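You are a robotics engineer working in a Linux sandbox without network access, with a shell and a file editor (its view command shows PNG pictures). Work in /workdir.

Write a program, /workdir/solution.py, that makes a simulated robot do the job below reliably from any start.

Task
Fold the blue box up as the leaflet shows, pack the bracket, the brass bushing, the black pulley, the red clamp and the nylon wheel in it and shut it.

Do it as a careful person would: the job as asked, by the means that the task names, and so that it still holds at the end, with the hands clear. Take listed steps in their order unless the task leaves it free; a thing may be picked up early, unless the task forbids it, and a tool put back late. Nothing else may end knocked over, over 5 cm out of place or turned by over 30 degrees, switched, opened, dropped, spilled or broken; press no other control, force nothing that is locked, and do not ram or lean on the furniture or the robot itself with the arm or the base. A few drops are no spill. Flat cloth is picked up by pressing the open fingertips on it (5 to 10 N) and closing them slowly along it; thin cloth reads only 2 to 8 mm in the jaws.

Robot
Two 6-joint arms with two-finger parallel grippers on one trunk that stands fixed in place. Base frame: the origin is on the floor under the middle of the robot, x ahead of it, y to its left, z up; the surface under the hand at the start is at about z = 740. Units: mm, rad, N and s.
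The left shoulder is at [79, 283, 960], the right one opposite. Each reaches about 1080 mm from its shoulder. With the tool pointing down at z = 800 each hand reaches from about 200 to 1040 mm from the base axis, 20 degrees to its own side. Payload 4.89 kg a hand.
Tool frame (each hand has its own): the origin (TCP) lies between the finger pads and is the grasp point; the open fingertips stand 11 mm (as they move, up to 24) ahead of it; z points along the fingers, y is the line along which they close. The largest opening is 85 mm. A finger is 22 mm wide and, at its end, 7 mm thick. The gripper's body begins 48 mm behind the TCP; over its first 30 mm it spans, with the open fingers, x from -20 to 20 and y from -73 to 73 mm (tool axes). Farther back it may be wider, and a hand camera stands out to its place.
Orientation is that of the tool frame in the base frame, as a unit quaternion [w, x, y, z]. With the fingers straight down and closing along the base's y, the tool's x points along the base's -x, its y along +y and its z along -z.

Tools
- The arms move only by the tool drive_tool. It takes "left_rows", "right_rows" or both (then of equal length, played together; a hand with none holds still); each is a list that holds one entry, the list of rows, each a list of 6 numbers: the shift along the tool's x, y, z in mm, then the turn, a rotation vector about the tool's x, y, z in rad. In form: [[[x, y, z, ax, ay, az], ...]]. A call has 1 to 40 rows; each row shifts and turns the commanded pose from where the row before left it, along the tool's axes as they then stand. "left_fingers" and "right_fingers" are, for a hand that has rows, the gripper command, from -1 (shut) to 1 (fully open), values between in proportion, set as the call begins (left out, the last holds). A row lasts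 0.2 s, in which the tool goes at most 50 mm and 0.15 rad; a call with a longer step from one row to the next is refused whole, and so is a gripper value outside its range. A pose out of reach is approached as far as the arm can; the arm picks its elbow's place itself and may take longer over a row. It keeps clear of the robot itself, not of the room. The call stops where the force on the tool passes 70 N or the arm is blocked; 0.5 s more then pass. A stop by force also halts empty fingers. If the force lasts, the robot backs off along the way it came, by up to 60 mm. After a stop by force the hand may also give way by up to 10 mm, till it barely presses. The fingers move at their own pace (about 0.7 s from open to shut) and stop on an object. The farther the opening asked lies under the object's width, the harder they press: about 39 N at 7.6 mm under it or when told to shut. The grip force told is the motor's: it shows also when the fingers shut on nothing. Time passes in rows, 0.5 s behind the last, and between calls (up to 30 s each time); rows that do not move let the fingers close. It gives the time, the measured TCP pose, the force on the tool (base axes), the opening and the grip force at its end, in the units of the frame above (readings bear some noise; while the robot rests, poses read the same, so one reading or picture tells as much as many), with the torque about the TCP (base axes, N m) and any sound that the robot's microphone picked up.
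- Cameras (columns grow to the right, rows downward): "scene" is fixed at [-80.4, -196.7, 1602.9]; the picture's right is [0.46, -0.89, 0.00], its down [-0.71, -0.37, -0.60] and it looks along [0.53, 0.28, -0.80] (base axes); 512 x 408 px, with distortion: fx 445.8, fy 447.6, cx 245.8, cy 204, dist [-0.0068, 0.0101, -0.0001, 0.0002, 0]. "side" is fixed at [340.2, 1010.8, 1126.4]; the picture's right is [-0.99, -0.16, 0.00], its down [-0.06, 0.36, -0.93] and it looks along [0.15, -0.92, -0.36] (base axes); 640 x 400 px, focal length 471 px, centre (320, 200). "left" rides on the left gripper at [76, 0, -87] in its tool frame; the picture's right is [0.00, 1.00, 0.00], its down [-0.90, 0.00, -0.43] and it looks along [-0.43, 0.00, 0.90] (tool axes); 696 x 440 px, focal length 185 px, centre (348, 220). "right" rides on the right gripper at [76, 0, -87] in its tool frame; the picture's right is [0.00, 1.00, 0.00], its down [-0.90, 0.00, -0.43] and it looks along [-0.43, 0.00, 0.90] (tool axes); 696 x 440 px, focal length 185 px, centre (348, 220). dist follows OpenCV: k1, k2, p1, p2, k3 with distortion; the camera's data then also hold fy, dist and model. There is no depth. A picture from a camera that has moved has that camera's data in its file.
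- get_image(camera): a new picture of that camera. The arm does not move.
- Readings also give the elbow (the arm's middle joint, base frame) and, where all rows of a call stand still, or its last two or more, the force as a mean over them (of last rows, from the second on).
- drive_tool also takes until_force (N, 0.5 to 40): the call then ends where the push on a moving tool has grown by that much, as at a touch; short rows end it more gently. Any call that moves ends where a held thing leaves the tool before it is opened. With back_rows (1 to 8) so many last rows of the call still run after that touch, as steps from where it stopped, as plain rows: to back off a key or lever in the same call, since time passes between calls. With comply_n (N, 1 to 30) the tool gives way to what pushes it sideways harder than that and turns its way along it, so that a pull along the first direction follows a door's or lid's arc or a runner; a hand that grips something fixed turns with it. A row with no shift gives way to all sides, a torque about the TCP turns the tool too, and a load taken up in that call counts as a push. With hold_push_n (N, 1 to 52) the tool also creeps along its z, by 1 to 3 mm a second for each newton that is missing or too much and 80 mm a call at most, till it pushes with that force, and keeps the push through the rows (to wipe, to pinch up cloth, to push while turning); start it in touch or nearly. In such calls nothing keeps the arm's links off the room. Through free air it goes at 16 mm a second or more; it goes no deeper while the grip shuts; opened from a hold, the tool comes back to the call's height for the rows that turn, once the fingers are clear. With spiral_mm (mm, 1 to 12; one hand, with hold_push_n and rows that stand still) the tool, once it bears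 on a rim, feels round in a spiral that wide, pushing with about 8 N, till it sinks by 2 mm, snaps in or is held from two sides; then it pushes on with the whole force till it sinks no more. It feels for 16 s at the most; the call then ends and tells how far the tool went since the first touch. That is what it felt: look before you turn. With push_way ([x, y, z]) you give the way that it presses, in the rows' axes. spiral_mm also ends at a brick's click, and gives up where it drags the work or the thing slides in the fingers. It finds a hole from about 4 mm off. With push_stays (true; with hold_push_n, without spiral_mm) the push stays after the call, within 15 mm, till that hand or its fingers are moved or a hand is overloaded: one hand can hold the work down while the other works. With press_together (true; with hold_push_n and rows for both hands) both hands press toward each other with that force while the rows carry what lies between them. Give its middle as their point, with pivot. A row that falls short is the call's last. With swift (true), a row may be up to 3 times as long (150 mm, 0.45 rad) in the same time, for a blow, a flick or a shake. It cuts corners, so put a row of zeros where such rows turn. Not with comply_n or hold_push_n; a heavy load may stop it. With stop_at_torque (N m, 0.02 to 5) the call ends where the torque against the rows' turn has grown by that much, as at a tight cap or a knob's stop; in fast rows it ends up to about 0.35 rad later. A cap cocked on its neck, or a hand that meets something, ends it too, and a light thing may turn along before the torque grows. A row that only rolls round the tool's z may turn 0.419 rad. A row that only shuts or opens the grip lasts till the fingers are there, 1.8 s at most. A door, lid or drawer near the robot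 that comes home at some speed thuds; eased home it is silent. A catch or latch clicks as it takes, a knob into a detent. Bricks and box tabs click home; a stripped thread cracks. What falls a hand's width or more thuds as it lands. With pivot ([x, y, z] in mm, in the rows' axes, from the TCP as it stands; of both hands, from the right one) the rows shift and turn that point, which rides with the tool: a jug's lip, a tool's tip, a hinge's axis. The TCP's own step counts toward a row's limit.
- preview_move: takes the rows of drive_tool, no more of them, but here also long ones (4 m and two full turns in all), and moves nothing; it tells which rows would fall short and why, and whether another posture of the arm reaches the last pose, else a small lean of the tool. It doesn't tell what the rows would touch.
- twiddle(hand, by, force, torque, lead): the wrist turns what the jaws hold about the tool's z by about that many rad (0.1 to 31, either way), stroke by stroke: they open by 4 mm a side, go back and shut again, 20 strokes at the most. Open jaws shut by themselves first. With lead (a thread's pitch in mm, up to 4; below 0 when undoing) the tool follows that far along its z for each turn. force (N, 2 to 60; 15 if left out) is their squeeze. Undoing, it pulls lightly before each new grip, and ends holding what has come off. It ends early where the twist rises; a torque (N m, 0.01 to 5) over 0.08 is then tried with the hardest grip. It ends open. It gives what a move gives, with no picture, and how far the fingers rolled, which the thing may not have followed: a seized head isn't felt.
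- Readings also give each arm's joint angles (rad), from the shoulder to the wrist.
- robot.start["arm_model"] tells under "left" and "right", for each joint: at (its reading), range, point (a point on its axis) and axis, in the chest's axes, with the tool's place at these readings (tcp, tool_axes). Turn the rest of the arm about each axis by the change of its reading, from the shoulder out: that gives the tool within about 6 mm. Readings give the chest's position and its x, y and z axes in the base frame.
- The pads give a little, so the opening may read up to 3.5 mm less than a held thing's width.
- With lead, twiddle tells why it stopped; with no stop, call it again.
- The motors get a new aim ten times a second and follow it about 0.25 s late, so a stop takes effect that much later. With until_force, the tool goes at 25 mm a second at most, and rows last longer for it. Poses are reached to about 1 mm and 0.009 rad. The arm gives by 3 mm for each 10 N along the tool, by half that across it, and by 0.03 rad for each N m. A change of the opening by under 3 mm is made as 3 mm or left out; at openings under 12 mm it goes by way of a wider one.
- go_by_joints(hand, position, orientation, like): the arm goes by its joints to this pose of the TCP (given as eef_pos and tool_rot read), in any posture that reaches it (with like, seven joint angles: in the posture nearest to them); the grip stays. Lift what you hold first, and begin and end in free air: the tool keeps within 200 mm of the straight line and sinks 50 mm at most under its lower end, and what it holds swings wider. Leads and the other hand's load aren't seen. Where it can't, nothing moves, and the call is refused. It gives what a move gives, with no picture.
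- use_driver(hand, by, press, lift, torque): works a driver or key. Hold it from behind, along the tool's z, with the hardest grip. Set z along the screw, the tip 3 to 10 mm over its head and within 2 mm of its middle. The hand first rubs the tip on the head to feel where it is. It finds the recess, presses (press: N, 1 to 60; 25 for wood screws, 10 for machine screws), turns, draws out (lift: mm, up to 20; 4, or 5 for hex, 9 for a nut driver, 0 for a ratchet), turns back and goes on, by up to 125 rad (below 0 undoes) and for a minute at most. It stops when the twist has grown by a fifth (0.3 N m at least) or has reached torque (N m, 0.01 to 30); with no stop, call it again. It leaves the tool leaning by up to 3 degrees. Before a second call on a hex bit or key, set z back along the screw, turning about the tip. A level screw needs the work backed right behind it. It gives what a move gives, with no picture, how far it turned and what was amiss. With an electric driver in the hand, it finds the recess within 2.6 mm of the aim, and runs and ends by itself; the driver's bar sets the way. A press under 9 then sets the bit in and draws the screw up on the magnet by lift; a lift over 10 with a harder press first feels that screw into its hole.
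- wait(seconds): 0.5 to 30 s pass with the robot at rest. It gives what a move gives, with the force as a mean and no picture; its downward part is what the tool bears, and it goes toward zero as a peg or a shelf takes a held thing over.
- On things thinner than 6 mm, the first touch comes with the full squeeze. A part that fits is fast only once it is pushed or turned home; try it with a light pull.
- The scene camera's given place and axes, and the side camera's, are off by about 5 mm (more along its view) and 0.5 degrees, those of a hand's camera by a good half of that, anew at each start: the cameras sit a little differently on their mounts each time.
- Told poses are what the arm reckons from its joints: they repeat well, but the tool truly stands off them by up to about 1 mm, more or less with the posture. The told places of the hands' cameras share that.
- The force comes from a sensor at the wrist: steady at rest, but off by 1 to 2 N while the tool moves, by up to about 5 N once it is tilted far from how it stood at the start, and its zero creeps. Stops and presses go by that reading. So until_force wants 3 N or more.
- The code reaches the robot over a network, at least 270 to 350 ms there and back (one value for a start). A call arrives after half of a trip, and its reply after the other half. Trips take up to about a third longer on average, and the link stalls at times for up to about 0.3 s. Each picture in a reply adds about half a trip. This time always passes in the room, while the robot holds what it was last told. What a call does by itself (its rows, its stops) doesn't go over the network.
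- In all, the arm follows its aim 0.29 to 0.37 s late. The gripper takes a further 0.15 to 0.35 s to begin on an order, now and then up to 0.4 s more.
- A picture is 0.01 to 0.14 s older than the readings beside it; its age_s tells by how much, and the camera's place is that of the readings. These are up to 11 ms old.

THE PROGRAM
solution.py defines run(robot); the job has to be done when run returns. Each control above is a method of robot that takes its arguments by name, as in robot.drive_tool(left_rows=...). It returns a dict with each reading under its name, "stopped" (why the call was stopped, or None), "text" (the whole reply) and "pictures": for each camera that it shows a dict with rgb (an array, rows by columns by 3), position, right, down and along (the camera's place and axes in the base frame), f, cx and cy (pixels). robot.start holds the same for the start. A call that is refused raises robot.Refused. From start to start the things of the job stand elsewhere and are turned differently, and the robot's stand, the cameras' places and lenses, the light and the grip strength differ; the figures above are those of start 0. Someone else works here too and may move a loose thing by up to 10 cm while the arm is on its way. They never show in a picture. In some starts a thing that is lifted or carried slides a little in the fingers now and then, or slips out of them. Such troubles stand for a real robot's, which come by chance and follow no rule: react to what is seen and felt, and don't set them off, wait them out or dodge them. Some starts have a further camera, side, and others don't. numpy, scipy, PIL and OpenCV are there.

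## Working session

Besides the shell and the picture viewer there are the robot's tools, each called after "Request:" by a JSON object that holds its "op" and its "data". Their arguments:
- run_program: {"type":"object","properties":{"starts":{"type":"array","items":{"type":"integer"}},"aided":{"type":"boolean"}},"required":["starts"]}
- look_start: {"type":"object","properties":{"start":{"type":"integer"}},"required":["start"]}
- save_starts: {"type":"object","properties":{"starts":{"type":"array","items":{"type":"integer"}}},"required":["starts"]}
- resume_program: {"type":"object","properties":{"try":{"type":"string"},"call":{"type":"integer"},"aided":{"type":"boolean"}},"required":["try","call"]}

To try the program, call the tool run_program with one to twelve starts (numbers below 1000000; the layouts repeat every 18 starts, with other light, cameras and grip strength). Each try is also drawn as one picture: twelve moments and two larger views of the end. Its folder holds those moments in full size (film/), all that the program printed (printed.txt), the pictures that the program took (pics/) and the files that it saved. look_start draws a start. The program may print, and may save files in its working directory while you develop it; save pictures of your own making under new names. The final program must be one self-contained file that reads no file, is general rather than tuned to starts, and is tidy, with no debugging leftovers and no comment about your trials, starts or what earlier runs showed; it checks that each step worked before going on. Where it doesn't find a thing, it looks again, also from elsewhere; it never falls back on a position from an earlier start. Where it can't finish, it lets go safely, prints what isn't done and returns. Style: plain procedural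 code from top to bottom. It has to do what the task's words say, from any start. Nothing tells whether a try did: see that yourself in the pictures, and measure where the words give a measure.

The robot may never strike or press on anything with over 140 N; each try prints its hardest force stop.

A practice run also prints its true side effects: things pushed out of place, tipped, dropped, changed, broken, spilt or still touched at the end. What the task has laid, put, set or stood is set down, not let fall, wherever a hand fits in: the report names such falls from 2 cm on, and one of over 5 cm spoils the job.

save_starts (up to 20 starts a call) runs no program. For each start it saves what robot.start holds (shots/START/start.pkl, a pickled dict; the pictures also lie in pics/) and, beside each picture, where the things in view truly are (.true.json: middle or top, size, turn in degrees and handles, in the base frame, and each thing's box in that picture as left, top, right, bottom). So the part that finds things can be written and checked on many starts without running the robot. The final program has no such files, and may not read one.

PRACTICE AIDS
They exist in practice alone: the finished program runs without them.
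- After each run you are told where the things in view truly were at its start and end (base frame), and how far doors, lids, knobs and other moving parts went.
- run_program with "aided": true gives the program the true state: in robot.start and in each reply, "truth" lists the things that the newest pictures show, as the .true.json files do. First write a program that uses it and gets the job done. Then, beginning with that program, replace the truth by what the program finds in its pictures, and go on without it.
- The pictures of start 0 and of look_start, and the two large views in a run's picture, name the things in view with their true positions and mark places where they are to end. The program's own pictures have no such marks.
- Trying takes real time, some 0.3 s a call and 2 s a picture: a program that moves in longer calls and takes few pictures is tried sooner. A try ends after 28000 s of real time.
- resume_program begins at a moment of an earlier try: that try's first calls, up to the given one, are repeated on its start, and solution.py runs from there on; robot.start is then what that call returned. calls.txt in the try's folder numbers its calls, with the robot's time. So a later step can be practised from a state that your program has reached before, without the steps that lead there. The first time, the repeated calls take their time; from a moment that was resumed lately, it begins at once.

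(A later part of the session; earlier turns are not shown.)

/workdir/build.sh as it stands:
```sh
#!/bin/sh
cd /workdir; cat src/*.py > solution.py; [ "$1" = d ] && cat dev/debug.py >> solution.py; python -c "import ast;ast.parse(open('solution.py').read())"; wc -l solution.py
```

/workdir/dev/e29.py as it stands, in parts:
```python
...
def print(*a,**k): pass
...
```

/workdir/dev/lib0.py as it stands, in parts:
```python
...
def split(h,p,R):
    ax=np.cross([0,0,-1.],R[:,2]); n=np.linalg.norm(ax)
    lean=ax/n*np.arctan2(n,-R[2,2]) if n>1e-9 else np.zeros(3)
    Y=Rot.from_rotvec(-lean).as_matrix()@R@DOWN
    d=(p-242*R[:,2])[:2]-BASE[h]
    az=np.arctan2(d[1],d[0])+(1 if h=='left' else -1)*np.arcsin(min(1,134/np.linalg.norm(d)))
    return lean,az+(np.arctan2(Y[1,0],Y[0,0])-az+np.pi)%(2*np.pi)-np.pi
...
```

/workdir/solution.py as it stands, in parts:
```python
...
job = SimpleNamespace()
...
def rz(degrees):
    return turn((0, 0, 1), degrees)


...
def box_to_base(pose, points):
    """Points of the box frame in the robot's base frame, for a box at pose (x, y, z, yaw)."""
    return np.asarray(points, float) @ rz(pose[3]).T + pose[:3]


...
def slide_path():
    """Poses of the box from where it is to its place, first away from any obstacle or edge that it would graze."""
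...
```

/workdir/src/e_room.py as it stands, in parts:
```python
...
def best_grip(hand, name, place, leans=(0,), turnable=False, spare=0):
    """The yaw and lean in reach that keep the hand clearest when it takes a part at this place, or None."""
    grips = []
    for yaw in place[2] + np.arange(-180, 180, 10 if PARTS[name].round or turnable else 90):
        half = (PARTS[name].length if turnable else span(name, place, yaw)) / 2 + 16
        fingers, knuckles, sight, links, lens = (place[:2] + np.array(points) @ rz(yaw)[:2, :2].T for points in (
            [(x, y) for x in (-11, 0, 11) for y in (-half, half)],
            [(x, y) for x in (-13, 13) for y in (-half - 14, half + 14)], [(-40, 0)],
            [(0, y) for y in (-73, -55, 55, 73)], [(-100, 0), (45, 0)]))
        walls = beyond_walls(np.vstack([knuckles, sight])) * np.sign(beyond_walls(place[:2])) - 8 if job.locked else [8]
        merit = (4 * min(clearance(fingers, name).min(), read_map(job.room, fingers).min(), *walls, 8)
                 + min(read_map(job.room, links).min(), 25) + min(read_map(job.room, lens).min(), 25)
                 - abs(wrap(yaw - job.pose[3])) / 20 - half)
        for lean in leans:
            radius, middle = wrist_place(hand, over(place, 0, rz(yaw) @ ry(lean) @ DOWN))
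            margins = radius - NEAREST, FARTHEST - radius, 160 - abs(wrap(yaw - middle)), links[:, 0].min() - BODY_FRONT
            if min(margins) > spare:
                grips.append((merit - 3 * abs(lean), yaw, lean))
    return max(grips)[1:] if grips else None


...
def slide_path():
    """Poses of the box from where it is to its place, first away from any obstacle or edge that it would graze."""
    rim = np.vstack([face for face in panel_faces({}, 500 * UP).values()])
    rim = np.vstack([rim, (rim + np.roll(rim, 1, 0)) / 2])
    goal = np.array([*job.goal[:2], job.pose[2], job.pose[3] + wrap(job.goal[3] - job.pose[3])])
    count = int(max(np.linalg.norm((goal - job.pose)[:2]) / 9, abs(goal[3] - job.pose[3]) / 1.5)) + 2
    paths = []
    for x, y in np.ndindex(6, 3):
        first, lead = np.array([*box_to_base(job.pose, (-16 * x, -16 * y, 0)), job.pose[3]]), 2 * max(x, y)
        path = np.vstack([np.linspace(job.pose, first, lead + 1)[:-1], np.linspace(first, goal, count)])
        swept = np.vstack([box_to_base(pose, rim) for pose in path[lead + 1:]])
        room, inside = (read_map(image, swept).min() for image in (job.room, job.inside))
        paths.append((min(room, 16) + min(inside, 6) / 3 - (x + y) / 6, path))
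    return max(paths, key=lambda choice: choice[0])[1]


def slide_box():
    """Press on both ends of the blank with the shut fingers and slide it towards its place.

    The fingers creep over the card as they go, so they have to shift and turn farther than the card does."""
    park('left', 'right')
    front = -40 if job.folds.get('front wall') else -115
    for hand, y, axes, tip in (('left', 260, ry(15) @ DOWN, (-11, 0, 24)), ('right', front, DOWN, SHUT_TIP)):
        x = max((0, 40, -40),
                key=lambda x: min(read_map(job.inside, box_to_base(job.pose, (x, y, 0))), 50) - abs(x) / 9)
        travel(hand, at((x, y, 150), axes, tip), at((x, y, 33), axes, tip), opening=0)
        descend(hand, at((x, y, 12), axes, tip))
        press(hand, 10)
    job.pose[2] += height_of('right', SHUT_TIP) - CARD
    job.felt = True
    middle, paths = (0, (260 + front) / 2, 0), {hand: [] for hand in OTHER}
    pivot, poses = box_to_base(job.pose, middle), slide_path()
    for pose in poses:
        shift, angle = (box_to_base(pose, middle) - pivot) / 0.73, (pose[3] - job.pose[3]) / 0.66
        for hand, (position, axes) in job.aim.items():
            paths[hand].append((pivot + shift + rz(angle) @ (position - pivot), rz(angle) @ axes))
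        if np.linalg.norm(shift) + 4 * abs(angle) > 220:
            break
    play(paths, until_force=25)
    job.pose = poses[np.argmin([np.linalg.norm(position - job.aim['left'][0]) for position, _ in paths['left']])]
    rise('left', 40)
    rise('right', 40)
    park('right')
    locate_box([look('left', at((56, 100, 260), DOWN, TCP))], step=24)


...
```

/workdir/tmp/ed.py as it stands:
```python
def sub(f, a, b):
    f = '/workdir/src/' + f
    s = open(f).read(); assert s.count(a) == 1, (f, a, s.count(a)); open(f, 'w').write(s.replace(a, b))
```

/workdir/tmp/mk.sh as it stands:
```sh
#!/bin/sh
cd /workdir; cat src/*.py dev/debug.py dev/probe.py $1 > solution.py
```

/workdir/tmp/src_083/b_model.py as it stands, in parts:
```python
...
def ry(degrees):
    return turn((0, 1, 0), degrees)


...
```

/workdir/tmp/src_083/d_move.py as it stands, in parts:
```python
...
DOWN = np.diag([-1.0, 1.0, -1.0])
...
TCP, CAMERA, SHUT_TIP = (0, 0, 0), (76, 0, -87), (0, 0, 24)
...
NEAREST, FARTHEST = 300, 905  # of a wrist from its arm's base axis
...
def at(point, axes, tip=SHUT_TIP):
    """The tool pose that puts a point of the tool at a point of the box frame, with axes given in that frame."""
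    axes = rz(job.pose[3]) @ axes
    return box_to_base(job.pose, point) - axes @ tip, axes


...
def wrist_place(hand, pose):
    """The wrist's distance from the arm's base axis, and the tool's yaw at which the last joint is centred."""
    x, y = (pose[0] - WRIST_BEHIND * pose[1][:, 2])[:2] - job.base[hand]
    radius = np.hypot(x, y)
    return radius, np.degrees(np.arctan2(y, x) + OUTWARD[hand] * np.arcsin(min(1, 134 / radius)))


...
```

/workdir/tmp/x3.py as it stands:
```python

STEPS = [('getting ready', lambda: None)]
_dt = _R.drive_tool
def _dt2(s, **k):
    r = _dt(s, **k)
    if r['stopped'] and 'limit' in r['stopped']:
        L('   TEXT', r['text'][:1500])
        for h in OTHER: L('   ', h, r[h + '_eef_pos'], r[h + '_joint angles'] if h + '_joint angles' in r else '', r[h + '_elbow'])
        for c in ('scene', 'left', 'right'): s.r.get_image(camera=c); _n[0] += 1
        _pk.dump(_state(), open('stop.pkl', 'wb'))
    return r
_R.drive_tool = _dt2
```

```bash
cd /workdir && python - <<'E'
import sys; sys.path.insert(0,'tmp')
from ed import sub
sub('e_room.py', "min(room, 16) + min(inside, 6) / 3 - (x + y) / 6", "min(room, 16) + np.clip(inside, -6, 6) / 3 - (x + y) / 6")
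sub('e_room.py', '''    """The yaw and lean in reach that keep the hand clearest when it takes a part at this place, or None."""''',
 '''    """The yaw and lean that keep the hand clearest as it takes a part here, in reach with so much to spare, or None."""''')
E
./build.sh; awk 'length > 120 {print FILENAME": "FNR": "length}' solution.py; python tmp/sp.py | awk -F'|' '{a=$2;b=$3; gsub(/ /,"",a); gsub(/ /,"",b); if (a!=b) print}'; ./build.sh d
```

```text
1296 solution.py
0 075_start216 start room 8 in 142 |  lead [-16.  -0.] room 4 inside 82 | lead [-32. -16.] room 20 inside 82
3 075_start201 start room 8 in 26 |  lead [-32.   0.] room 24 inside 22 | lead [-16. -16.] room 20 inside 30
3 075_start219 start room 6 in 26 |  lead [-32.   0.] room 24 inside 18 | lead [-16. -16.] room 17 inside 30
9 082_start225 start room 80 in 2 |  lead [0. 0.] room 51 inside 2 | lead [  0. -16.] room 51 inside 14
9 084_start1017 start room 80 in 2 |  lead [0. 0.] room 54 inside -2 | lead [  0. -16.] room 54 inside 10
1351 solution.py
```

```bash
cd /workdir && tmp/mk.sh tmp/x3.py
```

```text
(no output)
```

Request:
{"op": "run_program", "data": {"starts": [234,235,237,238,243,250,261], "aided": true}}

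```text
start 234: the program ran to its end; ended at 249 s after 101 calls; force stops 0; side effects: none; picture: runs/089_start234/film.png
truly, at the start (base frame, mm): blue box middle [477.0, 211.0, 741.0], turned -1.0 degrees; bracket middle [321.0, -49.0, 749.0], turned -91.0 degrees; blue box inside top [477.0, 213.0, 743.0], turned -1.0 degrees; brass bushing middle [260.0, 42.0, 750.0], turned 122.0 degrees; black pulley middle [518.0, -90.0, 749.0], turned -85.0 degrees; red clamp middle [452.0, -150.0, 749.0], turned 9.0 degrees; nylon wheel middle [359.0, -265.0, 750.0], turned -138.0 degrees; box leaflet middle [752.0, 205.0, 873.0], turned -107.0 degrees; blue box right back ear middle [595.0, 320.0, 741.0], turned to 0.0 degrees (shut 90.0, open 0.0); blue box right lid wing middle [588.0, 430.0, 741.0], turned to 0.0 degrees (shut 90.0, open 0.0); blue box back wall middle [479.0, 323.0, 741.0], turned to -0.0 degrees (shut 90.0, open 0.0); blue box right side middle [593.0, 209.0, 741.0], turned to 0.0 degrees (shut 90.0, open 0.0); blue box lid middle [482.0, 429.0, 741.0], turned to 0.0 degrees (shut 90.0, open 0.0); green work shirt middle [535.0, -544.0, 781.0], its own corners (two of the hem, then the upper outer ends) [[399.0, -500.0, 742.0], [535.0, -526.0, 741.0], [449.0, -621.0, 743.0], [465.0, -465.0, 741.0]], the middle of its top edge [674.0, -553.0, 749.0], 13% lying open; blue box left back ear middle [363.0, 325.0, 741.0], turned to 0.0 degrees (shut 90.0, open 0.0); blue box lid flap middle [484.0, 530.0, 741.0], turned to 0.0 degrees (shut 90.0, open 0.0)
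truly, at the end (base frame, mm): blue box middle [411.0, -72.0, 742.0], turned 0.0 degrees; bracket middle [615.0, -185.0, 749.0], turned 180.0 degrees; blue box inside top [411.0, -70.0, 743.0], turned 0.0 degrees; brass bushing middle [391.0, -336.0, 750.0], turned 122.0 degrees; black pulley middle [632.0, -101.0, 749.0], turned -85.0 degrees; red clamp middle [564.0, -269.0, 749.0], turned 1.0 degrees; nylon wheel middle [462.0, -337.0, 750.0], turned -137.0 degrees; green work shirt middle [535.0, -544.0, 781.0], its own corners (two of the hem, then the upper outer ends) [[399.0, -500.0, 742.0], [535.0, -526.0, 741.0], [449.0, -621.0, 743.0], [465.0, -465.0, 741.0]], the middle of its top edge [674.0, -553.0, 749.0], 13% lying open; bronze half nut middle [518.0, 628.0, 761.0], turned -90.0 degrees; black thumb nut middle [470.0, 628.0, 754.0], turned -90.0 degrees; bronze half nut middle [518.0, 688.0, 761.0], turned -90.0 degrees; black thumb nut middle [470.0, 688.0, 754.0], turned -90.0 degrees; short lead screw middle [568.0, 718.0, 763.0], turned 180.0 degrees; wing lock screw middle [518.0, 748.0, 766.0], turned -90.0 degrees; long lead screw middle [614.0, 718.0, 763.0], turned 180.0 degrees; brass thumb nut middle [470.0, 748.0, 754.0], turned -90.0 degrees
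truly, parts that move: blue box right back ear turns from 90 (shut) to 0 (open) degrees: 0 at the start, 0 to 0 on the way, 0 at the end; blue box right lid wing turns from 90 (shut) to 0 (open) degrees: 0 at the start, 0 to 0.2 on the way, 0.2 at the end; blue box back wall turns from 90 (shut) to 0 (open) degrees: -0 at the start, -0 to -0 on the way, -0 at the end; blue box right side turns from 90 (shut) to 0 (open) degrees: 0 at the start, 0 to 0 on the way, 0 at the end; blue box lid turns from 90 (shut) to 0 (open) degrees: 0 at the start, 0 to 0 on the way, 0 at the end; blue box left back ear turns from 90 (shut) to 0 (open) degrees: 0 at the start, 0 to 0 on the way, 0 at the end; blue box lid flap turns from 90 (shut) to 0 (open) degrees: 0 at the start, 0 to 0.2 on the way, 0.2 at the end; blue box left lid wing turns from 90 (shut) to 0 (open) degrees: 0 at the start, 0 to 0.2 on the way, 0.2 at the end
The box is folded, packed and shut.

start 235: the program ran to its end; ended at 217 s after 91 calls; force stops 0; side effects: none; picture: runs/089_start235/film.png
truly, at the start (base frame, mm): blue box middle [433.0, 171.0, 741.0], turned 1.0 degrees; bracket middle [318.0, -206.0, 749.0], turned -1.0 degrees; blue box inside top [433.0, 172.0, 743.0], turned 1.0 degrees; brass bushing middle [360.0, -72.0, 750.0], turned 18.0 degrees; black pulley middle [378.0, -138.0, 749.0], turned 129.0 degrees; red clamp middle [445.0, -87.0, 749.0], turned -112.0 degrees; nylon wheel middle [485.0, -195.0, 750.0], turned 177.0 degrees; blue box right side middle [549.0, 172.0, 741.0], turned to 0.0 degrees (shut 90.0, open 0.0); green work shirt middle [535.0, -544.0, 781.0], its own corners (two of the hem, then the upper outer ends) [[399.0, -500.0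, 742.0], [535.0, -526.0, 741.0], [449.0, -621.0, 743.0], [465.0, -465.0, 741.0]], the middle of its top edge [674.0, -553.0, 749.0], 13% lying open; box leaflet middle [723.0, 253.0, 873.0], turned -78.0 degrees; blue box right front ear middle [551.0, 60.0, 741.0], turned to -0.0 degrees (shut 90.0, open 0.0); blue box right back ear middle [548.0, 283.0, 741.0], turned to 0.0 degrees (shut 90.0, open 0.0); blue box front wall middle [435.0, 59.0, 741.0], turned to -0.0 degrees (shut 90.0, open 0.0); blue box back wall middle [432.0, 282.0, 741.0], turned to -0.0 degrees (shut 90.0, open 0.0); blue box wall top middle [435.0, 31.0, 741.0], turned to -0.0 degrees (shut 90.0, open 0.0); blue box inner wall middle [436.0, 4.0, 741.0], turned to 0.0 degrees (shut 90.0, open 0.0)
truly, at the end (base frame, mm): blue box middle [478.0, -13.0, 742.0], turned 15.0 degrees; bracket middle [318.0, -206.0, 749.0], turned -1.0 degrees; blue box inside top [478.0, -11.0, 743.0], turned 15.0 degrees; brass bushing middle [383.0, -252.0, 750.0], turned 22.0 degrees; black pulley middle [283.0, -132.0, 749.0], turned 130.0 degrees; red clamp middle [436.0, -292.0, 749.0], turned -180.0 degrees; nylon wheel middle [505.0, -284.0, 750.0], turned 177.0 degrees; green work shirt middle [535.0, -544.0, 781.0], its own corners (two of the hem, then the upper outer ends) [[399.0, -500.0, 742.0], [535.0, -526.0, 741.0], [449.0, -621.0, 743.0], [465.0, -465.0, 741.0]], the middle of its top edge [674.0, -553.0, 749.0], 13% lying open; bronze half nut middle [518.0, 628.0, 761.0], turned -90.0 degrees; black thumb nut middle [470.0, 628.0, 754.0], turned -90.0 degrees; bronze half nut middle [518.0, 688.0, 761.0], turned -90.0 degrees; black thumb nut middle [470.0, 688.0, 754.0], turned -90.0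 degrees; short lead screw middle [568.0, 718.0, 763.0], turned 180.0 degrees; wing lock screw middle [518.0, 748.0, 766.0], turned -90.0 degrees; long lead screw middle [614.0, 718.0, 763.0], turned 180.0 degrees; blue box lid flap middle [394.0, 295.0, 742.0], turned to 0.2 degrees (shut 90.0, open 0.0)
truly, parts that move: blue box right side turns from 90 (shut) to 0 (open) degrees: 0 at the start, 0 to 0 on the way, 0 at the end; blue box right front ear turns from 90 (shut) to 0 (open) degrees: -0 at the start, -0 to -0 on the way, 0 at the end; blue box right back ear turns from 90 (shut) to 0 (open) degrees: 0 at the start, 0 to 0.1 on the way, 0.1 at the end; blue box front wall turns from 90 (shut) to 0 (open) degrees: -0 at the start, -0 to -0 on the way, -0 at the end; blue box back wall turns from 90 (shut) to 0 (open) degrees: -0 at the start, -0 to -0 on the way, -0 at the end; blue box wall top turns from 90 (shut) to 0 (open) degrees: -0 at the start, -0.2 to 0.5 on the way, 0.5 at the end; blue box inner wall turns from 90 (shut) to 0 (open) degrees: 0 at the start, 0 to 0.2 on the way, 0.2 at the end; blue box lid flap turns from 90 (shut) to 0 (open) degrees: 0 at the start, 0 to 0.2 on the way, 0.2 at the end
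The box is folded, packed and shut.

start 237: the program ran to its end; ended at 108 s after 43 calls; force stops 0; side effects: none; picture: runs/089_start237/film.png
truly, at the start (base frame, mm): blue box middle [536.0, 132.0, 741.0], turned -12.0 degrees; bracket middle [490.0, -230.0, 749.0], turned -62.0 degrees; blue box inside top [536.0, 134.0, 743.0], turned -12.0 degrees; brass bushing middle [616.0, -291.0, 750.0], turned -84.0 degrees; black pulley middle [579.0, -208.0, 749.0], turned 100.0 degrees; red clamp middle [415.0, -160.0, 749.0], turned 107.0 degrees; nylon wheel middle [361.0, -27.0, 750.0], turned 13.0 degrees; box leaflet middle [800.0, 172.0, 873.0], turned -96.0 degrees; blue box right side middle [650.0, 108.0, 741.0], turned to 0.0 degrees (shut 90.0, open 0.0); blue box right back ear middle [672.0, 216.0, 741.0], turned to 0.0 degrees (shut 90.0, open 0.0); blue box back wall middle [559.0, 241.0, 741.0], turned to -0.0 degrees (shut 90.0, open 0.0); blue box right front ear middle [626.0, -2.0, 741.0], turned to -0.0 degrees (shut 90.0, open 0.0); blue box front wall middle [513.0, 23.0, 741.0], turned to -0.0 degrees (shut 90.0, open 0.0); green work shirt middle [635.0, -594.0, 781.0], its own corners (two of the hem, then the upper outer ends) [[499.0, -550.0, 742.0], [635.0, -576.0, 741.0], [549.0, -670.0, 743.0], [565.0, -515.0, 741.0]], the middle of its top edge [774.0, -603.0, 749.0], 13% lying open; blue box wall top middle [507.0, -4.0, 741.0], turned to -0.0 degrees (shut 90.0, open 0.0); blue box right lid wing middle [685.0, 326.0, 741.0], turned to 0.0 degrees (shut 90.0, open 0.0)
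truly, at the end (base frame, mm): blue box middle [486.0, 131.0, 742.0], turned -10.0 degrees; bracket middle [490.0, -230.0, 749.0], turned -62.0 degrees; blue box inside top [487.0, 132.0, 743.0], turned -10.0 degrees; brass bushing middle [616.0, -291.0, 750.0], turned -84.0 degrees; black pulley middle [579.0, -208.0, 749.0], turned 100.0 degrees; red clamp middle [415.0, -160.0, 749.0], turned 107.0 degrees; nylon wheel middle [340.0, -96.0, 750.0], turned 12.0 degrees; black thumb nut middle [570.0, 578.0, 754.0], turned -90.0 degrees; blue box lid flap middle [542.0, 444.0, 742.0], turned to 0.1 degrees (shut 90.0, open 0.0); green work shirt middle [635.0, -594.0, 781.0], its own corners (two of the hem, then the upper outer ends) [[499.0, -550.0, 742.0], [635.0, -576.0, 741.0], [549.0, -670.0, 743.0], [565.0, -515.0, 741.0]], the middle of its top edge [774.0, -603.0, 749.0], 13% lying open; bronze half nut middle [618.0, 578.0, 761.0], turned -90.0 degrees; black thumb nut middle [570.0, 638.0, 754.0], turned -90.0 degrees; blue box left lid wing middle [420.0, 366.0, 742.0], turned to 0.1 degrees (shut 90.0, open 0.0); bronze half nut middle [618.0, 638.0, 761.0], turned -90.0 degrees; blue box lid middle [524.0, 345.0, 741.0], turned to 0.0 degrees (shut 90.0, open 0.0); brass thumb nut middle [570.0, 698.0, 754.0], turned -90.0 degrees
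truly, parts that move: blue box right side turns from 90 (shut) to 0 (open) degrees: 0 at the start, 0 to 0 on the way, 0 at the end; blue box right back ear turns from 90 (shut) to 0 (open) degrees: 0 at the start, 0 to 0 on the way, -0 at the end; blue box back wall turns from 90 (shut) to 0 (open) degrees: -0 at the start, -0 to -0 on the way, -0 at the end; blue box right front ear turns from 90 (shut) to 0 (open) degrees: -0 at the start, -0 to -0 on the way, 0 at the end; blue box front wall turns from 90 (shut) to 0 (open) degrees: -0 at the start, -0 to -0 on the way, -0 at the end; blue box wall top turns from 90 (shut) to 0 (open) degrees: -0 at the start, -0 to 0.3 on the way, 0.3 at the end; blue box right lid wing turns from 90 (shut) to 0 (open) degrees: 0 at the start, 0 to 0.1 on the way, 0.1 at the end; blue box left side turns from 90 (shut) to 0 (open) degrees: 0 at the start, 0 to 0 on the way, 0 at the end
The box is folded, packed and shut.

start 238: the program ran to its end; ended at 209 s after 83 calls; force stops 0; side effects: none; picture: runs/089_start238/film.png
truly, at the start (base frame, mm): blue box middle [655.0, 92.0, 741.0], turned 50.0 degrees; bracket middle [892.0, -226.0, 749.0], turned 87.0 degrees; blue box inside top [653.0, 93.0, 743.0], turned 50.0 degrees; brass bushing middle [759.0, -152.0, 750.0], turned -108.0 degrees; black pulley middle [968.0, 106.0, 749.0], turned -72.0 degrees; red clamp middle [828.0, -190.0, 749.0], turned 113.0 degrees; nylon wheel middle [850.0, -56.0, 750.0], turned 55.0 degrees; blue box right back ear middle [644.0, 252.0, 741.0], turned to 0.0 degrees (shut 90.0, open 0.0); blue box right lid wing middle [554.0, 315.0, 741.0], turned to 0.0 degrees (shut 90.0, open 0.0); blue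 box right side middle [729.0, 181.0, 741.0], turned to 0.0 degrees (shut 90.0, open 0.0); blue box back wall middle [569.0, 164.0, 741.0], turned to -0.0 degrees (shut 90.0, open 0.0); blue box lid middle [488.0, 232.0, 741.0], turned to 0.0 degrees (shut 90.0, open 0.0); blue box right front ear middle [815.0, 109.0, 741.0], turned to -0.0 degrees (shut 90.0, open 0.0); blue box lid flap middle [410.0, 297.0, 741.0], turned to 0.0 degrees (shut 90.0, open 0.0); blue box left front ear middle [666.0, -69.0, 741.0], turned to -0.0 degrees (shut 90.0, open 0.0); bronze half nut middle [453.0, 492.0, 761.0], turned -45.0 degrees
truly, at the end (base frame, mm): blue box middle [649.0, 81.0, 742.0], turned 18.0 degrees; bracket middle [892.0, -226.0, 749.0], turned 87.0 degrees; blue box inside top [648.0, 82.0, 743.0], turned 18.0 degrees; brass bushing middle [759.0, -152.0, 750.0], turned -108.0 degrees; black pulley middle [870.0, -124.0, 749.0], turned -93.0 degrees; red clamp middle [828.0, -190.0, 749.0], turned 113.0 degrees; nylon wheel middle [820.0, -260.0, 750.0], turned 56.0 degrees; bronze half nut middle [453.0, 492.0, 761.0], turned -45.0 degrees; bronze half nut middle [410.0, 535.0, 761.0], turned -45.0 degrees; black thumb nut middle [419.0, 458.0, 754.0], turned -45.0 degrees; short lead screw middle [425.0, 591.0, 763.0], turned -135.0 degrees; black thumb nut middle [376.0, 501.0, 754.0], turned -45.0 degrees; long lead screw middle [457.0, 624.0, 763.0], turned -135.0 degrees; wing lock screw middle [368.0, 577.0, 766.0], turned -45.0 degrees; slide parts board middle [454.0, 621.0, 766.0], turned -45.0 degrees; graduated collar middle [614.0, 648.0, 783.0], turned -45.0 degrees
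truly, parts that move: blue box right back ear turns from 90 (shut) to 0 (open) degrees: 0 at the start, 0 to 0 on the way, -0 at the end; blue box right lid wing turns from 90 (shut) to 0 (open) degrees: 0 at the start, 0 to 0.2 on the way, 0.2 at the end; blue box right side turns from 90 (shut) to 0 (open) degrees: 0 at the start, 0 to 0.1 on the way, 0.1 at the end; blue box back wall turns from 90 (shut) to 0 (open) degrees: -0 at the start, -0.1 to -0 on the way, -0 at the end; blue box lid turns from 90 (shut) to 0 (open) degrees: 0 at the start, 0 to 0.1 on the way, 0 at the end; blue box right front ear turns from 90 (shut) to 0 (open) degrees: -0 at the start, -0 to -0 on the way, 0 at the end; blue box lid flap turns from 90 (shut) to 0 (open) degrees: 0 at the start, 0 to 0.1 on the way, 0.1 at the end; blue box left front ear turns from 90 (shut) to 0 (open) degrees: -0 at the start, -0 to -0 on the way, 0 at the end
The box is folded, packed and shut.

start 243: the program ran to its end; ended at 176 s after 72 calls; force stops 0; side effects: none; picture: runs/089_start243/film.png
truly, at the start (base frame, mm): blue box middle [410.0, 106.0, 741.0], turned 0.0 degrees; bracket middle [498.0, -163.0, 749.0], turned 109.0 degrees; blue box inside top [410.0, 108.0, 743.0], turned 0.0 degrees; brass bushing middle [222.0, -127.0, 750.0], turned 120.0 degrees; black pulley middle [338.0, -347.0, 749.0], turned -83.0 degrees; red clamp middle [564.0, -247.0, 749.0], turned 65.0 degrees; nylon wheel middle [371.0, -175.0, 750.0], turned -57.0 degrees; green work shirt middle [535.0, -644.0, 781.0], its own corners (two of the hem, then the upper outer ends) [[399.0, -600.0, 742.0], [535.0, -626.0, 741.0], [449.0, -720.0, 743.0], [465.0, -565.0,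 741.0]], the middle of its top edge [674.0, -653.0, 749.0], 13% lying open; box leaflet middle [735.0, 21.0, 873.0], turned -101.0 degrees; blue box right side middle [526.0, 107.0, 741.0], turned to 0.0 degrees (shut 90.0, open 0.0); blue box right back ear middle [525.0, 218.0, 741.0], turned to 0.0 degrees (shut 90.0, open 0.0); blue box right front ear middle [527.0, -5.0, 741.0], turned to -0.0 degrees (shut 90.0, open 0.0); blue box back wall middle [409.0, 218.0, 741.0], turned to -0.0 degrees (shut 90.0, open 0.0); blue box front wall middle [411.0, -5.0, 741.0], turned to -0.0 degrees (shut 90.0, open 0.0); blue box right lid wing middle [515.0, 328.0, 741.0], turned to 0.0 degrees (shut 90.0, open 0.0); blue box wall top middle [411.0, -33.0, 741.0], turned to -0.0 degrees (shut 90.0, open 0.0)
truly, at the end (base frame, mm): blue box middle [423.0, 86.0, 742.0], turned -21.0 degrees; bracket middle [498.0, -163.0, 749.0], turned 109.0 degrees; blue box inside top [424.0, 87.0, 743.0], turned -21.0 degrees; brass bushing middle [222.0, -127.0, 750.0], turned 120.0 degrees; black pulley middle [388.0, -328.0, 749.0], turned -82.0 degrees; red clamp middle [564.0, -247.0, 749.0], turned 65.0 degrees; nylon wheel middle [371.0, -175.0, 750.0], turned -57.0 degrees; bronze half nut middle [518.0, 528.0, 761.0], turned -90.0 degrees; black thumb nut middle [470.0, 528.0, 754.0], turned -90.0 degrees; bronze half nut middle [518.0, 588.0, 761.0], turned -90.0 degrees; green work shirt middle [535.0, -644.0, 781.0], its own corners (two of the hem, then the upper outer ends) [[399.0, -600.0, 742.0], [535.0, -626.0, 741.0], [449.0, -720.0, 743.0], [465.0, -565.0, 741.0]], the middle of its top edge [674.0, -653.0, 749.0], 13% lying open; black thumb nut middle [470.0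, 588.0, 754.0], turned -90.0 degrees; wing lock screw middle [518.0, 648.0, 766.0], turned -90.0 degrees; short lead screw middle [568.0, 618.0, 763.0], turned 180.0 degrees; brass thumb nut middle [470.0, 648.0, 754.0], turned -90.0 degrees; blue box lid flap middle [536.0, 384.0, 742.0], turned to 0.1 degrees (shut 90.0, open 0.0)
truly, parts that move: blue box right side turns from 90 (shut) to 0 (open) degrees: 0 at the start, 0 to 0 on the way, 0 at the end; blue box right back ear turns from 90 (shut) to 0 (open) degrees: 0 at the start, 0 to 0 on the way, -0 at the end; blue box right front ear turns from 90 (shut) to 0 (open) degrees: -0 at the start, -0 to -0 on the way, 0 at the end; blue box back wall turns from 90 (shut) to 0 (open) degrees: -0 at the start, -0.1 to -0 on the way, -0 at the end; blue box front wall turns from 90 (shut) to 0 (open) degrees: -0 at the start, -0 to -0 on the way, 0 at the end; blue box right lid wing turns from 90 (shut) to 0 (open) degrees: 0 at the start, 0 to 0.1 on the way, 0.1 at the end; blue box wall top turns from 90 (shut) to 0 (open) degrees: -0 at the start, -0 to 0.4 on the way, 0.4 at the end; blue box lid flap turns from 90 (shut) to 0 (open) degrees: 0 at the start, 0 to 0.1 on the way, 0.1 at the end
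The box is folded, packed and shut.

start 250: the program ran to its end; ended at 204 s after 80 calls; force stops 0; side effects: none; picture: runs/089_start250/film.png
truly, at the start (base frame, mm): blue box middle [557.0, 245.0, 741.0], turned 3.0 degrees; bracket middle [569.0, -201.0, 749.0], turned -99.0 degrees; blue box inside top [557.0, 246.0, 743.0], turned 3.0 degrees; brass bushing middle [507.0, -24.0, 750.0], turned 36.0 degrees; black pulley middle [382.0, -3.0, 749.0], turned -119.0 degrees; red clamp middle [376.0, 161.0, 749.0], turned 64.0 degrees; nylon wheel middle [687.0, -38.0, 750.0], turned -130.0 degrees; box leaflet middle [789.0, 302.0, 873.0], turned -86.0 degrees; blue box right back ear middle [667.0, 362.0, 741.0], turned to 0.0 degrees (shut 90.0, open 0.0); blue box right side middle [673.0, 251.0, 741.0], turned to -0.0 degrees (shut 90.0, open 0.0); blue box back wall middle [551.0, 356.0, 741.0], turned to 0.0 degrees (shut 90.0, open 0.0); blue box right lid wing middle [651.0, 471.0, 741.0], turned to 0.0 degrees (shut 90.0, open 0.0); blue box right front ear middle [679.0, 139.0, 741.0], turned to -0.0 degrees (shut 90.0, open 0.0); green work shirt middle [635.0, -494.0, 781.0], its own corners (two of the hem, then the upper outer ends) [[499.0, -450.0, 742.0], [635.0, -476.0, 741.0], [549.0, -571.0, 743.0], [565.0, -415.0, 741.0]], the middle of its top edge [774.0, -503.0, 749.0], 13% lying open; blue box lid middle [545.0, 462.0, 741.0], turned to 0.0 degrees (shut 90.0, open 0.0); blue box front wall middle [563.0, 133.0, 741.0], turned to -0.0 degrees (shut 90.0, open 0.0)
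truly, at the end (base frame, mm): blue box middle [486.0, 72.0, 742.0], turned -6.0 degrees; bracket middle [569.0, -201.0, 749.0], turned -99.0 degrees; blue box inside top [486.0, 74.0, 743.0], turned -6.0 degrees; brass bushing middle [628.0, -139.0, 750.0], turned 35.0 degrees; black pulley middle [344.0, -152.0, 749.0], turned -119.0 degrees; red clamp middle [405.0, -196.0, 749.0], turned 0.0 degrees; nylon wheel middle [687.0, -38.0, 750.0], turned -130.0 degrees; green work shirt middle [635.0, -494.0, 781.0], its own corners (two of the hem, then the upper outer ends) [[499.0, -450.0, 742.0], [635.0, -476.0, 741.0], [549.0, -571.0, 743.0], [565.0, -415.0, 741.0]], the middle of its top edge [774.0, -503.0, 749.0], 13% lying open; blue box lid flap middle [521.0, 389.0, 742.0], turned to 0.1 degrees (shut 90.0, open 0.0); black thumb nut middle [570.0, 678.0, 754.0], turned -90.0 degrees; bronze half nut middle [618.0, 678.0, 761.0], turned -90.0 degrees; blue box left lid wing middle [405.0, 303.0, 742.0], turned to 0.2 degrees (shut 90.0, open 0.0); blue box lid middle [510.0, 288.0, 741.0], turned to 0.0 degrees (shut 90.0, open 0.0); black thumb nut middle [570.0, 738.0, 754.0], turned -90.0 degrees; bronze half nut middle [618.0, 738.0, 761.0], turned -90.0 degrees; blue box right lid wing middle [615.0, 280.0, 742.0], turned to 0.2 degrees (shut 90.0, open 0.0)
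truly, parts that move: blue box right back ear turns from 90 (shut) to 0 (open) degrees: 0 at the start, 0 to 0 on the way, 0 at the end; blue box right side turns from 90 (shut) to 0 (open) degrees: -0 at the start, -0 to -0 on the way, 0 at the end; blue box back wall turns from 90 (shut) to 0 (open) degrees: 0 at the start, 0 to 0 on the way, -0 at the end; blue box right lid wing turns from 90 (shut) to 0 (open) degrees: 0 at the start, 0 to 0.2 on the way, 0.2 at the end; blue box right front ear turns from 90 (shut) to 0 (open) degrees: -0 at the start, -0 to -0 on the way, 0 at the end; blue box lid turns from 90 (shut) to 0 (open) degrees: 0 at the start, 0 to 0 on the way, 0 at the end; blue box front wall turns from 90 (shut) to 0 (open) degrees: -0 at the start, -0.1 to -0 on the way, -0 at the end; blue box left lid wing turns from 90 (shut) to 0 (open) degrees: 0 at the start, 0 to 0.2 on the way, 0.2 at the end
The box is folded, packed and shut.

start 261: the program ran to its end; ended at 146 s after 58 calls; force stops 0; side effects: none; picture: runs/089_start261/film.png
truly, at the start (base frame, mm): blue box middle [410.0, 106.0, 741.0], turned 0.0 degrees; bracket middle [498.0, -163.0, 749.0], turned 109.0 degrees; blue box inside top [410.0, 108.0, 743.0], turned 0.0 degrees; brass bushing middle [222.0, -127.0, 750.0], turned 120.0 degrees; black pulley middle [338.0, -347.0, 749.0], turned -83.0 degrees; red clamp middle [563.0, -248.0, 749.0], turned 65.0 degrees; nylon wheel middle [371.0, -175.0, 750.0], turned -57.0 degrees; blue box right side middle [526.0, 107.0, 741.0], turned to 0.0 degrees (shut 90.0, open 0.0); box leaflet middle [735.0, 21.0, 873.0], turned -101.0 degrees; blue box right back ear middle [525.0, 218.0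, 741.0], turned to 0.0 degrees (shut 90.0, open 0.0); blue box right front ear middle [527.0, -6.0, 741.0], turned to -0.0 degrees (shut 90.0, open 0.0); blue box back wall middle [410.0, 217.0, 741.0], turned to -0.0 degrees (shut 90.0, open 0.0); green work shirt middle [535.0, -644.0, 781.0], its own corners (two of the hem, then the upper outer ends) [[399.0, -600.0, 742.0], [535.0, -626.0, 741.0], [449.0, -721.0, 743.0], [465.0, -565.0, 741.0]], the middle of its top edge [674.0, -653.0, 749.0], 13% lying open; blue box front wall middle [411.0, -5.0, 741.0], turned to -0.0 degrees (shut 90.0, open 0.0); blue box right lid wing middle [515.0, 327.0, 741.0], turned to 0.0 degrees (shut 90.0, open 0.0); blue box wall top middle [411.0, -33.0, 741.0], turned to -0.0 degrees (shut 90.0, open 0.0)
truly, at the end (base frame, mm): blue box middle [429.0, 82.0, 742.0], turned -21.0 degrees; bracket middle [498.0, -163.0, 749.0], turned 109.0 degrees; blue box inside top [430.0, 83.0, 743.0], turned -21.0 degrees; brass bushing middle [222.0, -127.0, 750.0], turned 120.0 degrees; black pulley middle [386.0, -328.0, 749.0], turned -82.0 degrees; red clamp middle [563.0, -248.0, 749.0], turned 65.0 degrees; nylon wheel middle [371.0, -175.0, 750.0], turned -57.0 degrees; bronze half nut middle [518.0, 528.0, 761.0], turned -90.0 degrees; black thumb nut middle [470.0, 528.0, 754.0], turned -90.0 degrees; bronze half nut middle [518.0, 588.0, 761.0], turned -90.0 degrees; green work shirt middle [535.0, -644.0, 781.0], its own corners (two of the hem, then the upper outer ends) [[399.0, -600.0, 742.0], [535.0, -626.0, 741.0], [449.0, -721.0, 743.0], [465.0, -565.0, 741.0]], the middle of its top edge [674.0, -653.0, 749.0], 13% lying open; black thumb nut middle [470.0, 588.0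, 754.0], turned -90.0 degrees; wing lock screw middle [518.0, 648.0, 766.0], turned -90.0 degrees; short lead screw middle [568.0, 618.0, 763.0], turned 180.0 degrees; brass thumb nut middle [470.0, 648.0, 754.0], turned -90.0 degrees; long lead screw middle [614.0, 618.0, 763.0], turned 180.0 degrees
truly, parts that move: blue box right side turns from 90 (shut) to 0 (open) degrees: 0 at the start, 0 to 0 on the way, 0 at the end; blue box right back ear turns from 90 (shut) to 0 (open) degrees: 0 at the start, 0 to 0 on the way, -0 at the end; blue box right front ear turns from 90 (shut) to 0 (open) degrees: -0 at the start, -0 to -0 on the way, 0 at the end; blue box back wall turns from 90 (shut) to 0 (open) degrees: -0 at the start, -0.1 to -0 on the way, -0 at the end; blue box front wall turns from 90 (shut) to 0 (open) degrees: -0 at the start, -0 to -0 on the way, -0 at the end; blue box right lid wing turns from 90 (shut) to 0 (open) degrees: 0 at the start, 0 to 0.1 on the way, 0.1 at the end; blue box wall top turns from 90 (shut) to 0 (open) degrees: -0 at the start, -0 to 0.4 on the way, 0.4 at the end; blue box lid flap turns from 90 (shut) to 0 (open) degrees: 0 at the start, 0 to 0.1 on the way, 0.1 at the end
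The box is folded, packed and shut.
```

```bash
cd /workdir && for d in runs/089_*; do echo "--- $d"; grep -E "== slide_box|stopped" $d/log.txt | grep -v set_down | cut -c1-150; done
```

```text
--- runs/089_start234
== slide_box goal [408.  -64.  739.8   0. ] [427.   59.1 740.1  -0.7] err [-0.   1.1  0.3] true 
== slide_box goal [408.  -64.  739.8   0. ] [411.2 -71.3 740.   -0. ] err [ 0.2  0.7 -0. ] true 
--- runs/089_start235
== slide_box goal [476.   -8.  739.8  15. ] [464.8  53.7 739.9  10.3] err [0.8 0.7 0.3] true 
== slide_box goal [476.   -8.  739.8  15. ] [478.9 -11.9 739.7  15.4] err [0.9 1.1 0.4] true 
--- runs/089_start237
== slide_box goal [488.  128.  739.9  -9. ] [486.5 130.1 739.9 -10.2] err [ 0.5 -0.9 -0.2] true 
--- runs/089_start238
#48 122s make_room>slide_box L [ -4.5 259.7   6. ] F [1.5 1.4 1.1] w 0.0 stopped in row 3 (left hand): the force on the tool changed by as much as was
#48 122s make_room>slide_box R [  -3.  -115.5    2.9] F [-0.7 -0.4  1.1] w 0.0 stopped in row 3 (left hand): the force on the tool changed by as much 
== slide_box goal [648.   80.  739.8  18. ] [656.   91.7 739.9  48.8] err [ 1.  -0.3 -0.2] true 
== slide_box goal [648.   80.  739.8  18. ] [645.9  80.6 739.7  15.7] err [ 0.9 -0.4 -0.3] true 
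== slide_box goal [648.   80.  739.8  18. ] [649.1  80.6 739.6  18. ] err [ 0.1 -0.4 -0. ] true 
--- runs/089_start243
#36 90s make_room>slide_box L [  7.5 237.    6.4] F [1.  0.1 1.2] w 0.0 stopped in row 6 (left hand): the force on the tool changed by as much as was 
#36 90s make_room>slide_box R [  -3.  -137.4    3.1] F [0.2 0.4 1.3] w 0.0 stopped in row 6 (left hand): the force on the tool changed by as much as w
== slide_box goal [428.   80.  739.8 -21. ] [413.2  88.8 739.6  -2.3] err [ 0.2 -0.2 -0.3] true 
#51 126s make_room>slide_box L [ 28.  257.3   6.5] F [0.9 0.  0.5] w 0.0 stopped in row 6 (left hand): the force on the tool changed by as much as was
#51 126s make_room>slide_box R [  -9.  -116.3    3.1] F [-0.7 -0.4  0.8] w 0.0 stopped in row 6 (left hand): the force on the tool changed by as much 
== slide_box goal [428.   80.  739.8 -21. ] [415.4  88.2 739.7  -7. ] err [ 0.4  0.2 -0. ] true 
== slide_box goal [428.   80.  739.8 -21. ] [422.8  85.4 739.8 -20.8] err [-0.2 -0.6  0.2] true 
--- runs/089_start250
== slide_box goal [484.   72.  740.3  -6. ] [495.1 112.3 739.6  -4.3] err [-0.9 -1.7 -0.3] true 
== slide_box goal [484.   72.  740.3  -6. ] [484.7  70.8 739.6  -6.2] err [-1.3 -1.2 -0.2] true 
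--- runs/089_start261
== slide_box goal [428.   80.  740.1 -21. ] [422.3  87.2 739.9 -21.3] err [ 0.3 -1.8 -0.3] true 
== slide_box goal [428.   80.  740.1 -21. ] [429.   80.1 739.8 -20.8] err [-0.  -1.9  0.2] true 
```

```bash
cd /workdir && ./build.sh >/dev/null; cat > tmp/sp2.py <<'E'
import glob, pickle, re, numpy as np, importlib.util
def load(p):
    s=importlib.util.spec_from_file_location('m',p); m=importlib.util.module_from_spec(s); s.loader.exec_module(m); return m
m=load('solution.py')
for d in sorted(glob.glob('runs/075_*')+glob.glob('runs/082_*')+glob.glob('runs/089_*'), key=lambda d:int(d.split('start')[1])%18):
    j=pickle.load(open(d+'/job.pkl','rb'))
    l=[x for x in open(d+'/log.txt') if x.startswith('== survey')][0]
    pose=np.array([float(x) for x in re.search(r'\[([^]]*)\]',l).group(1).split()])
    m.job.__dict__.update(j); m.job.pose=pose.copy(); m.job.folds={}
    r=lambda p:np.linalg.norm(m.box_to_base(p,(0,260,0))[:2]-j['base']['left'])
    mid=(0,72.5,0); piv=m.box_to_base(pose,mid); p0=m.box_to_base(pose,(0,260,0)); rs=[]
    for q in m.slide_path():
        sh,an=(m.box_to_base(q,mid)-piv)/0.73,(q[3]-pose[3])/0.66
        rs.append(np.linalg.norm((piv+sh+m.rz(an)@(p0-piv))[:2]-j['base']['left']))
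        if np.linalg.norm(sh)+4*abs(an)>220: break
    print(int(d.split('start')[1])%18, d[5:], j['base']['left'], f"start {r(pose):.0f} goal {r(j['goal']):.0f} hand min {min(rs):.0f}")
E
python tmp/sp2.py
```

```text
0 075_start216 [ 60. 420.] start 427 goal 416 hand min 372
0 089_start234 [ 60. 420.] start 426 goal 414 hand min 366
1 075_start217 [ 60. 420.] start 369 goal 391 hand min 364
1 089_start235 [ 60. 420.] start 368 goal 391 hand min 363
2 075_start218 [ 60. 420.] start 438 goal 452 hand min 438
3 075_start201 [ 60. 420.] start 531 goal 470 hand min 446
3 075_start219 [ 60. 420.] start 532 goal 480 hand min 460
3 089_start237 [ 60. 420.] start 532 goal 470 hand min 446
4 075_start202 [ 60. 420.] start 427 goal 535 hand min 427
4 082_start220 [ 60. 420.] start 427 goal 516 hand min 427
4 089_start238 [ 60. 420.] start 428 goal 516 hand min 428
5 082_start221 [ 60. 420.] start 466 goal 490 hand min 466
6 082_start222 [ 60. 420.] start 665 goal 584 hand min 571
7 075_start205 [ 60. 420.] start 429 goal 464 hand min 429
7 082_start223 [ 60. 420.] start 428 goal 464 hand min 428
8 075_start206 [ 60. 420.] start 317 goal 426 hand min 317
8 082_start224 [ 60. 420.] start 314 goal 426 hand min 314
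9 082_start225 [ 60. 420.] start 353 goal 471 hand min 353
9 089_start243 [ 60. 420.] start 351 goal 471 hand min 351
9 089_start261 [ 60. 420.] start 353 goal 471 hand min 353
10 082_start226 [ 60. 420.] start 281 goal 433 hand min 281
11 082_start227 [ 60. 420.] start 477 goal 456 hand min 452
12 082_start228 [ 60. 420.] start 570 goal 496 hand min 462
13 082_start229 [ 60. 420.] start 327 goal 470 hand min 327
14 075_start212 [ 60. 420.] start 307 goal 501 hand min 307
14 082_start230 [ 60. 420.] start 304 goal 501 hand min 304
15 075_start213 [ 60. 420.] start 328 goal 438 hand min 328
15 082_start231 [ 60. 420.] start 329 goal 438 hand min 329
16 075_start214 [ 60. 420.] start 490 goal 456 hand min 438
16 089_start250 [ 60. 420.] start 489 goal 460 hand min 440
17 075_start215 [ 60. 420.] start 334 goal 466 hand min 334
```

```bash
cd /workdir && python - <<'E'
import sys; sys.path.insert(0,'tmp')
from ed import sub
sub('e_room.py', """    for hand, y, axes, tip in (('left', 260, ry(15) @ DOWN, (-11, 0, 24)), ('right', front, DOWN, SHUT_TIP)):
""", """    cramped = wrist_place('left', at((0, 260, 0), DOWN))[0] < NEAREST + 45
    on_lid = (ry(15) @ DOWN, (-11, 0, 24)) if cramped else (DOWN, SHUT_TIP)
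    for hand, y, axes, tip in (('left', 260, *on_lid), ('right', front, DOWN, SHUT_TIP)):
""".replace('on_lid','posture'))
E
tmp/mk.sh tmp/x3.py
```

```text
(no output)
```

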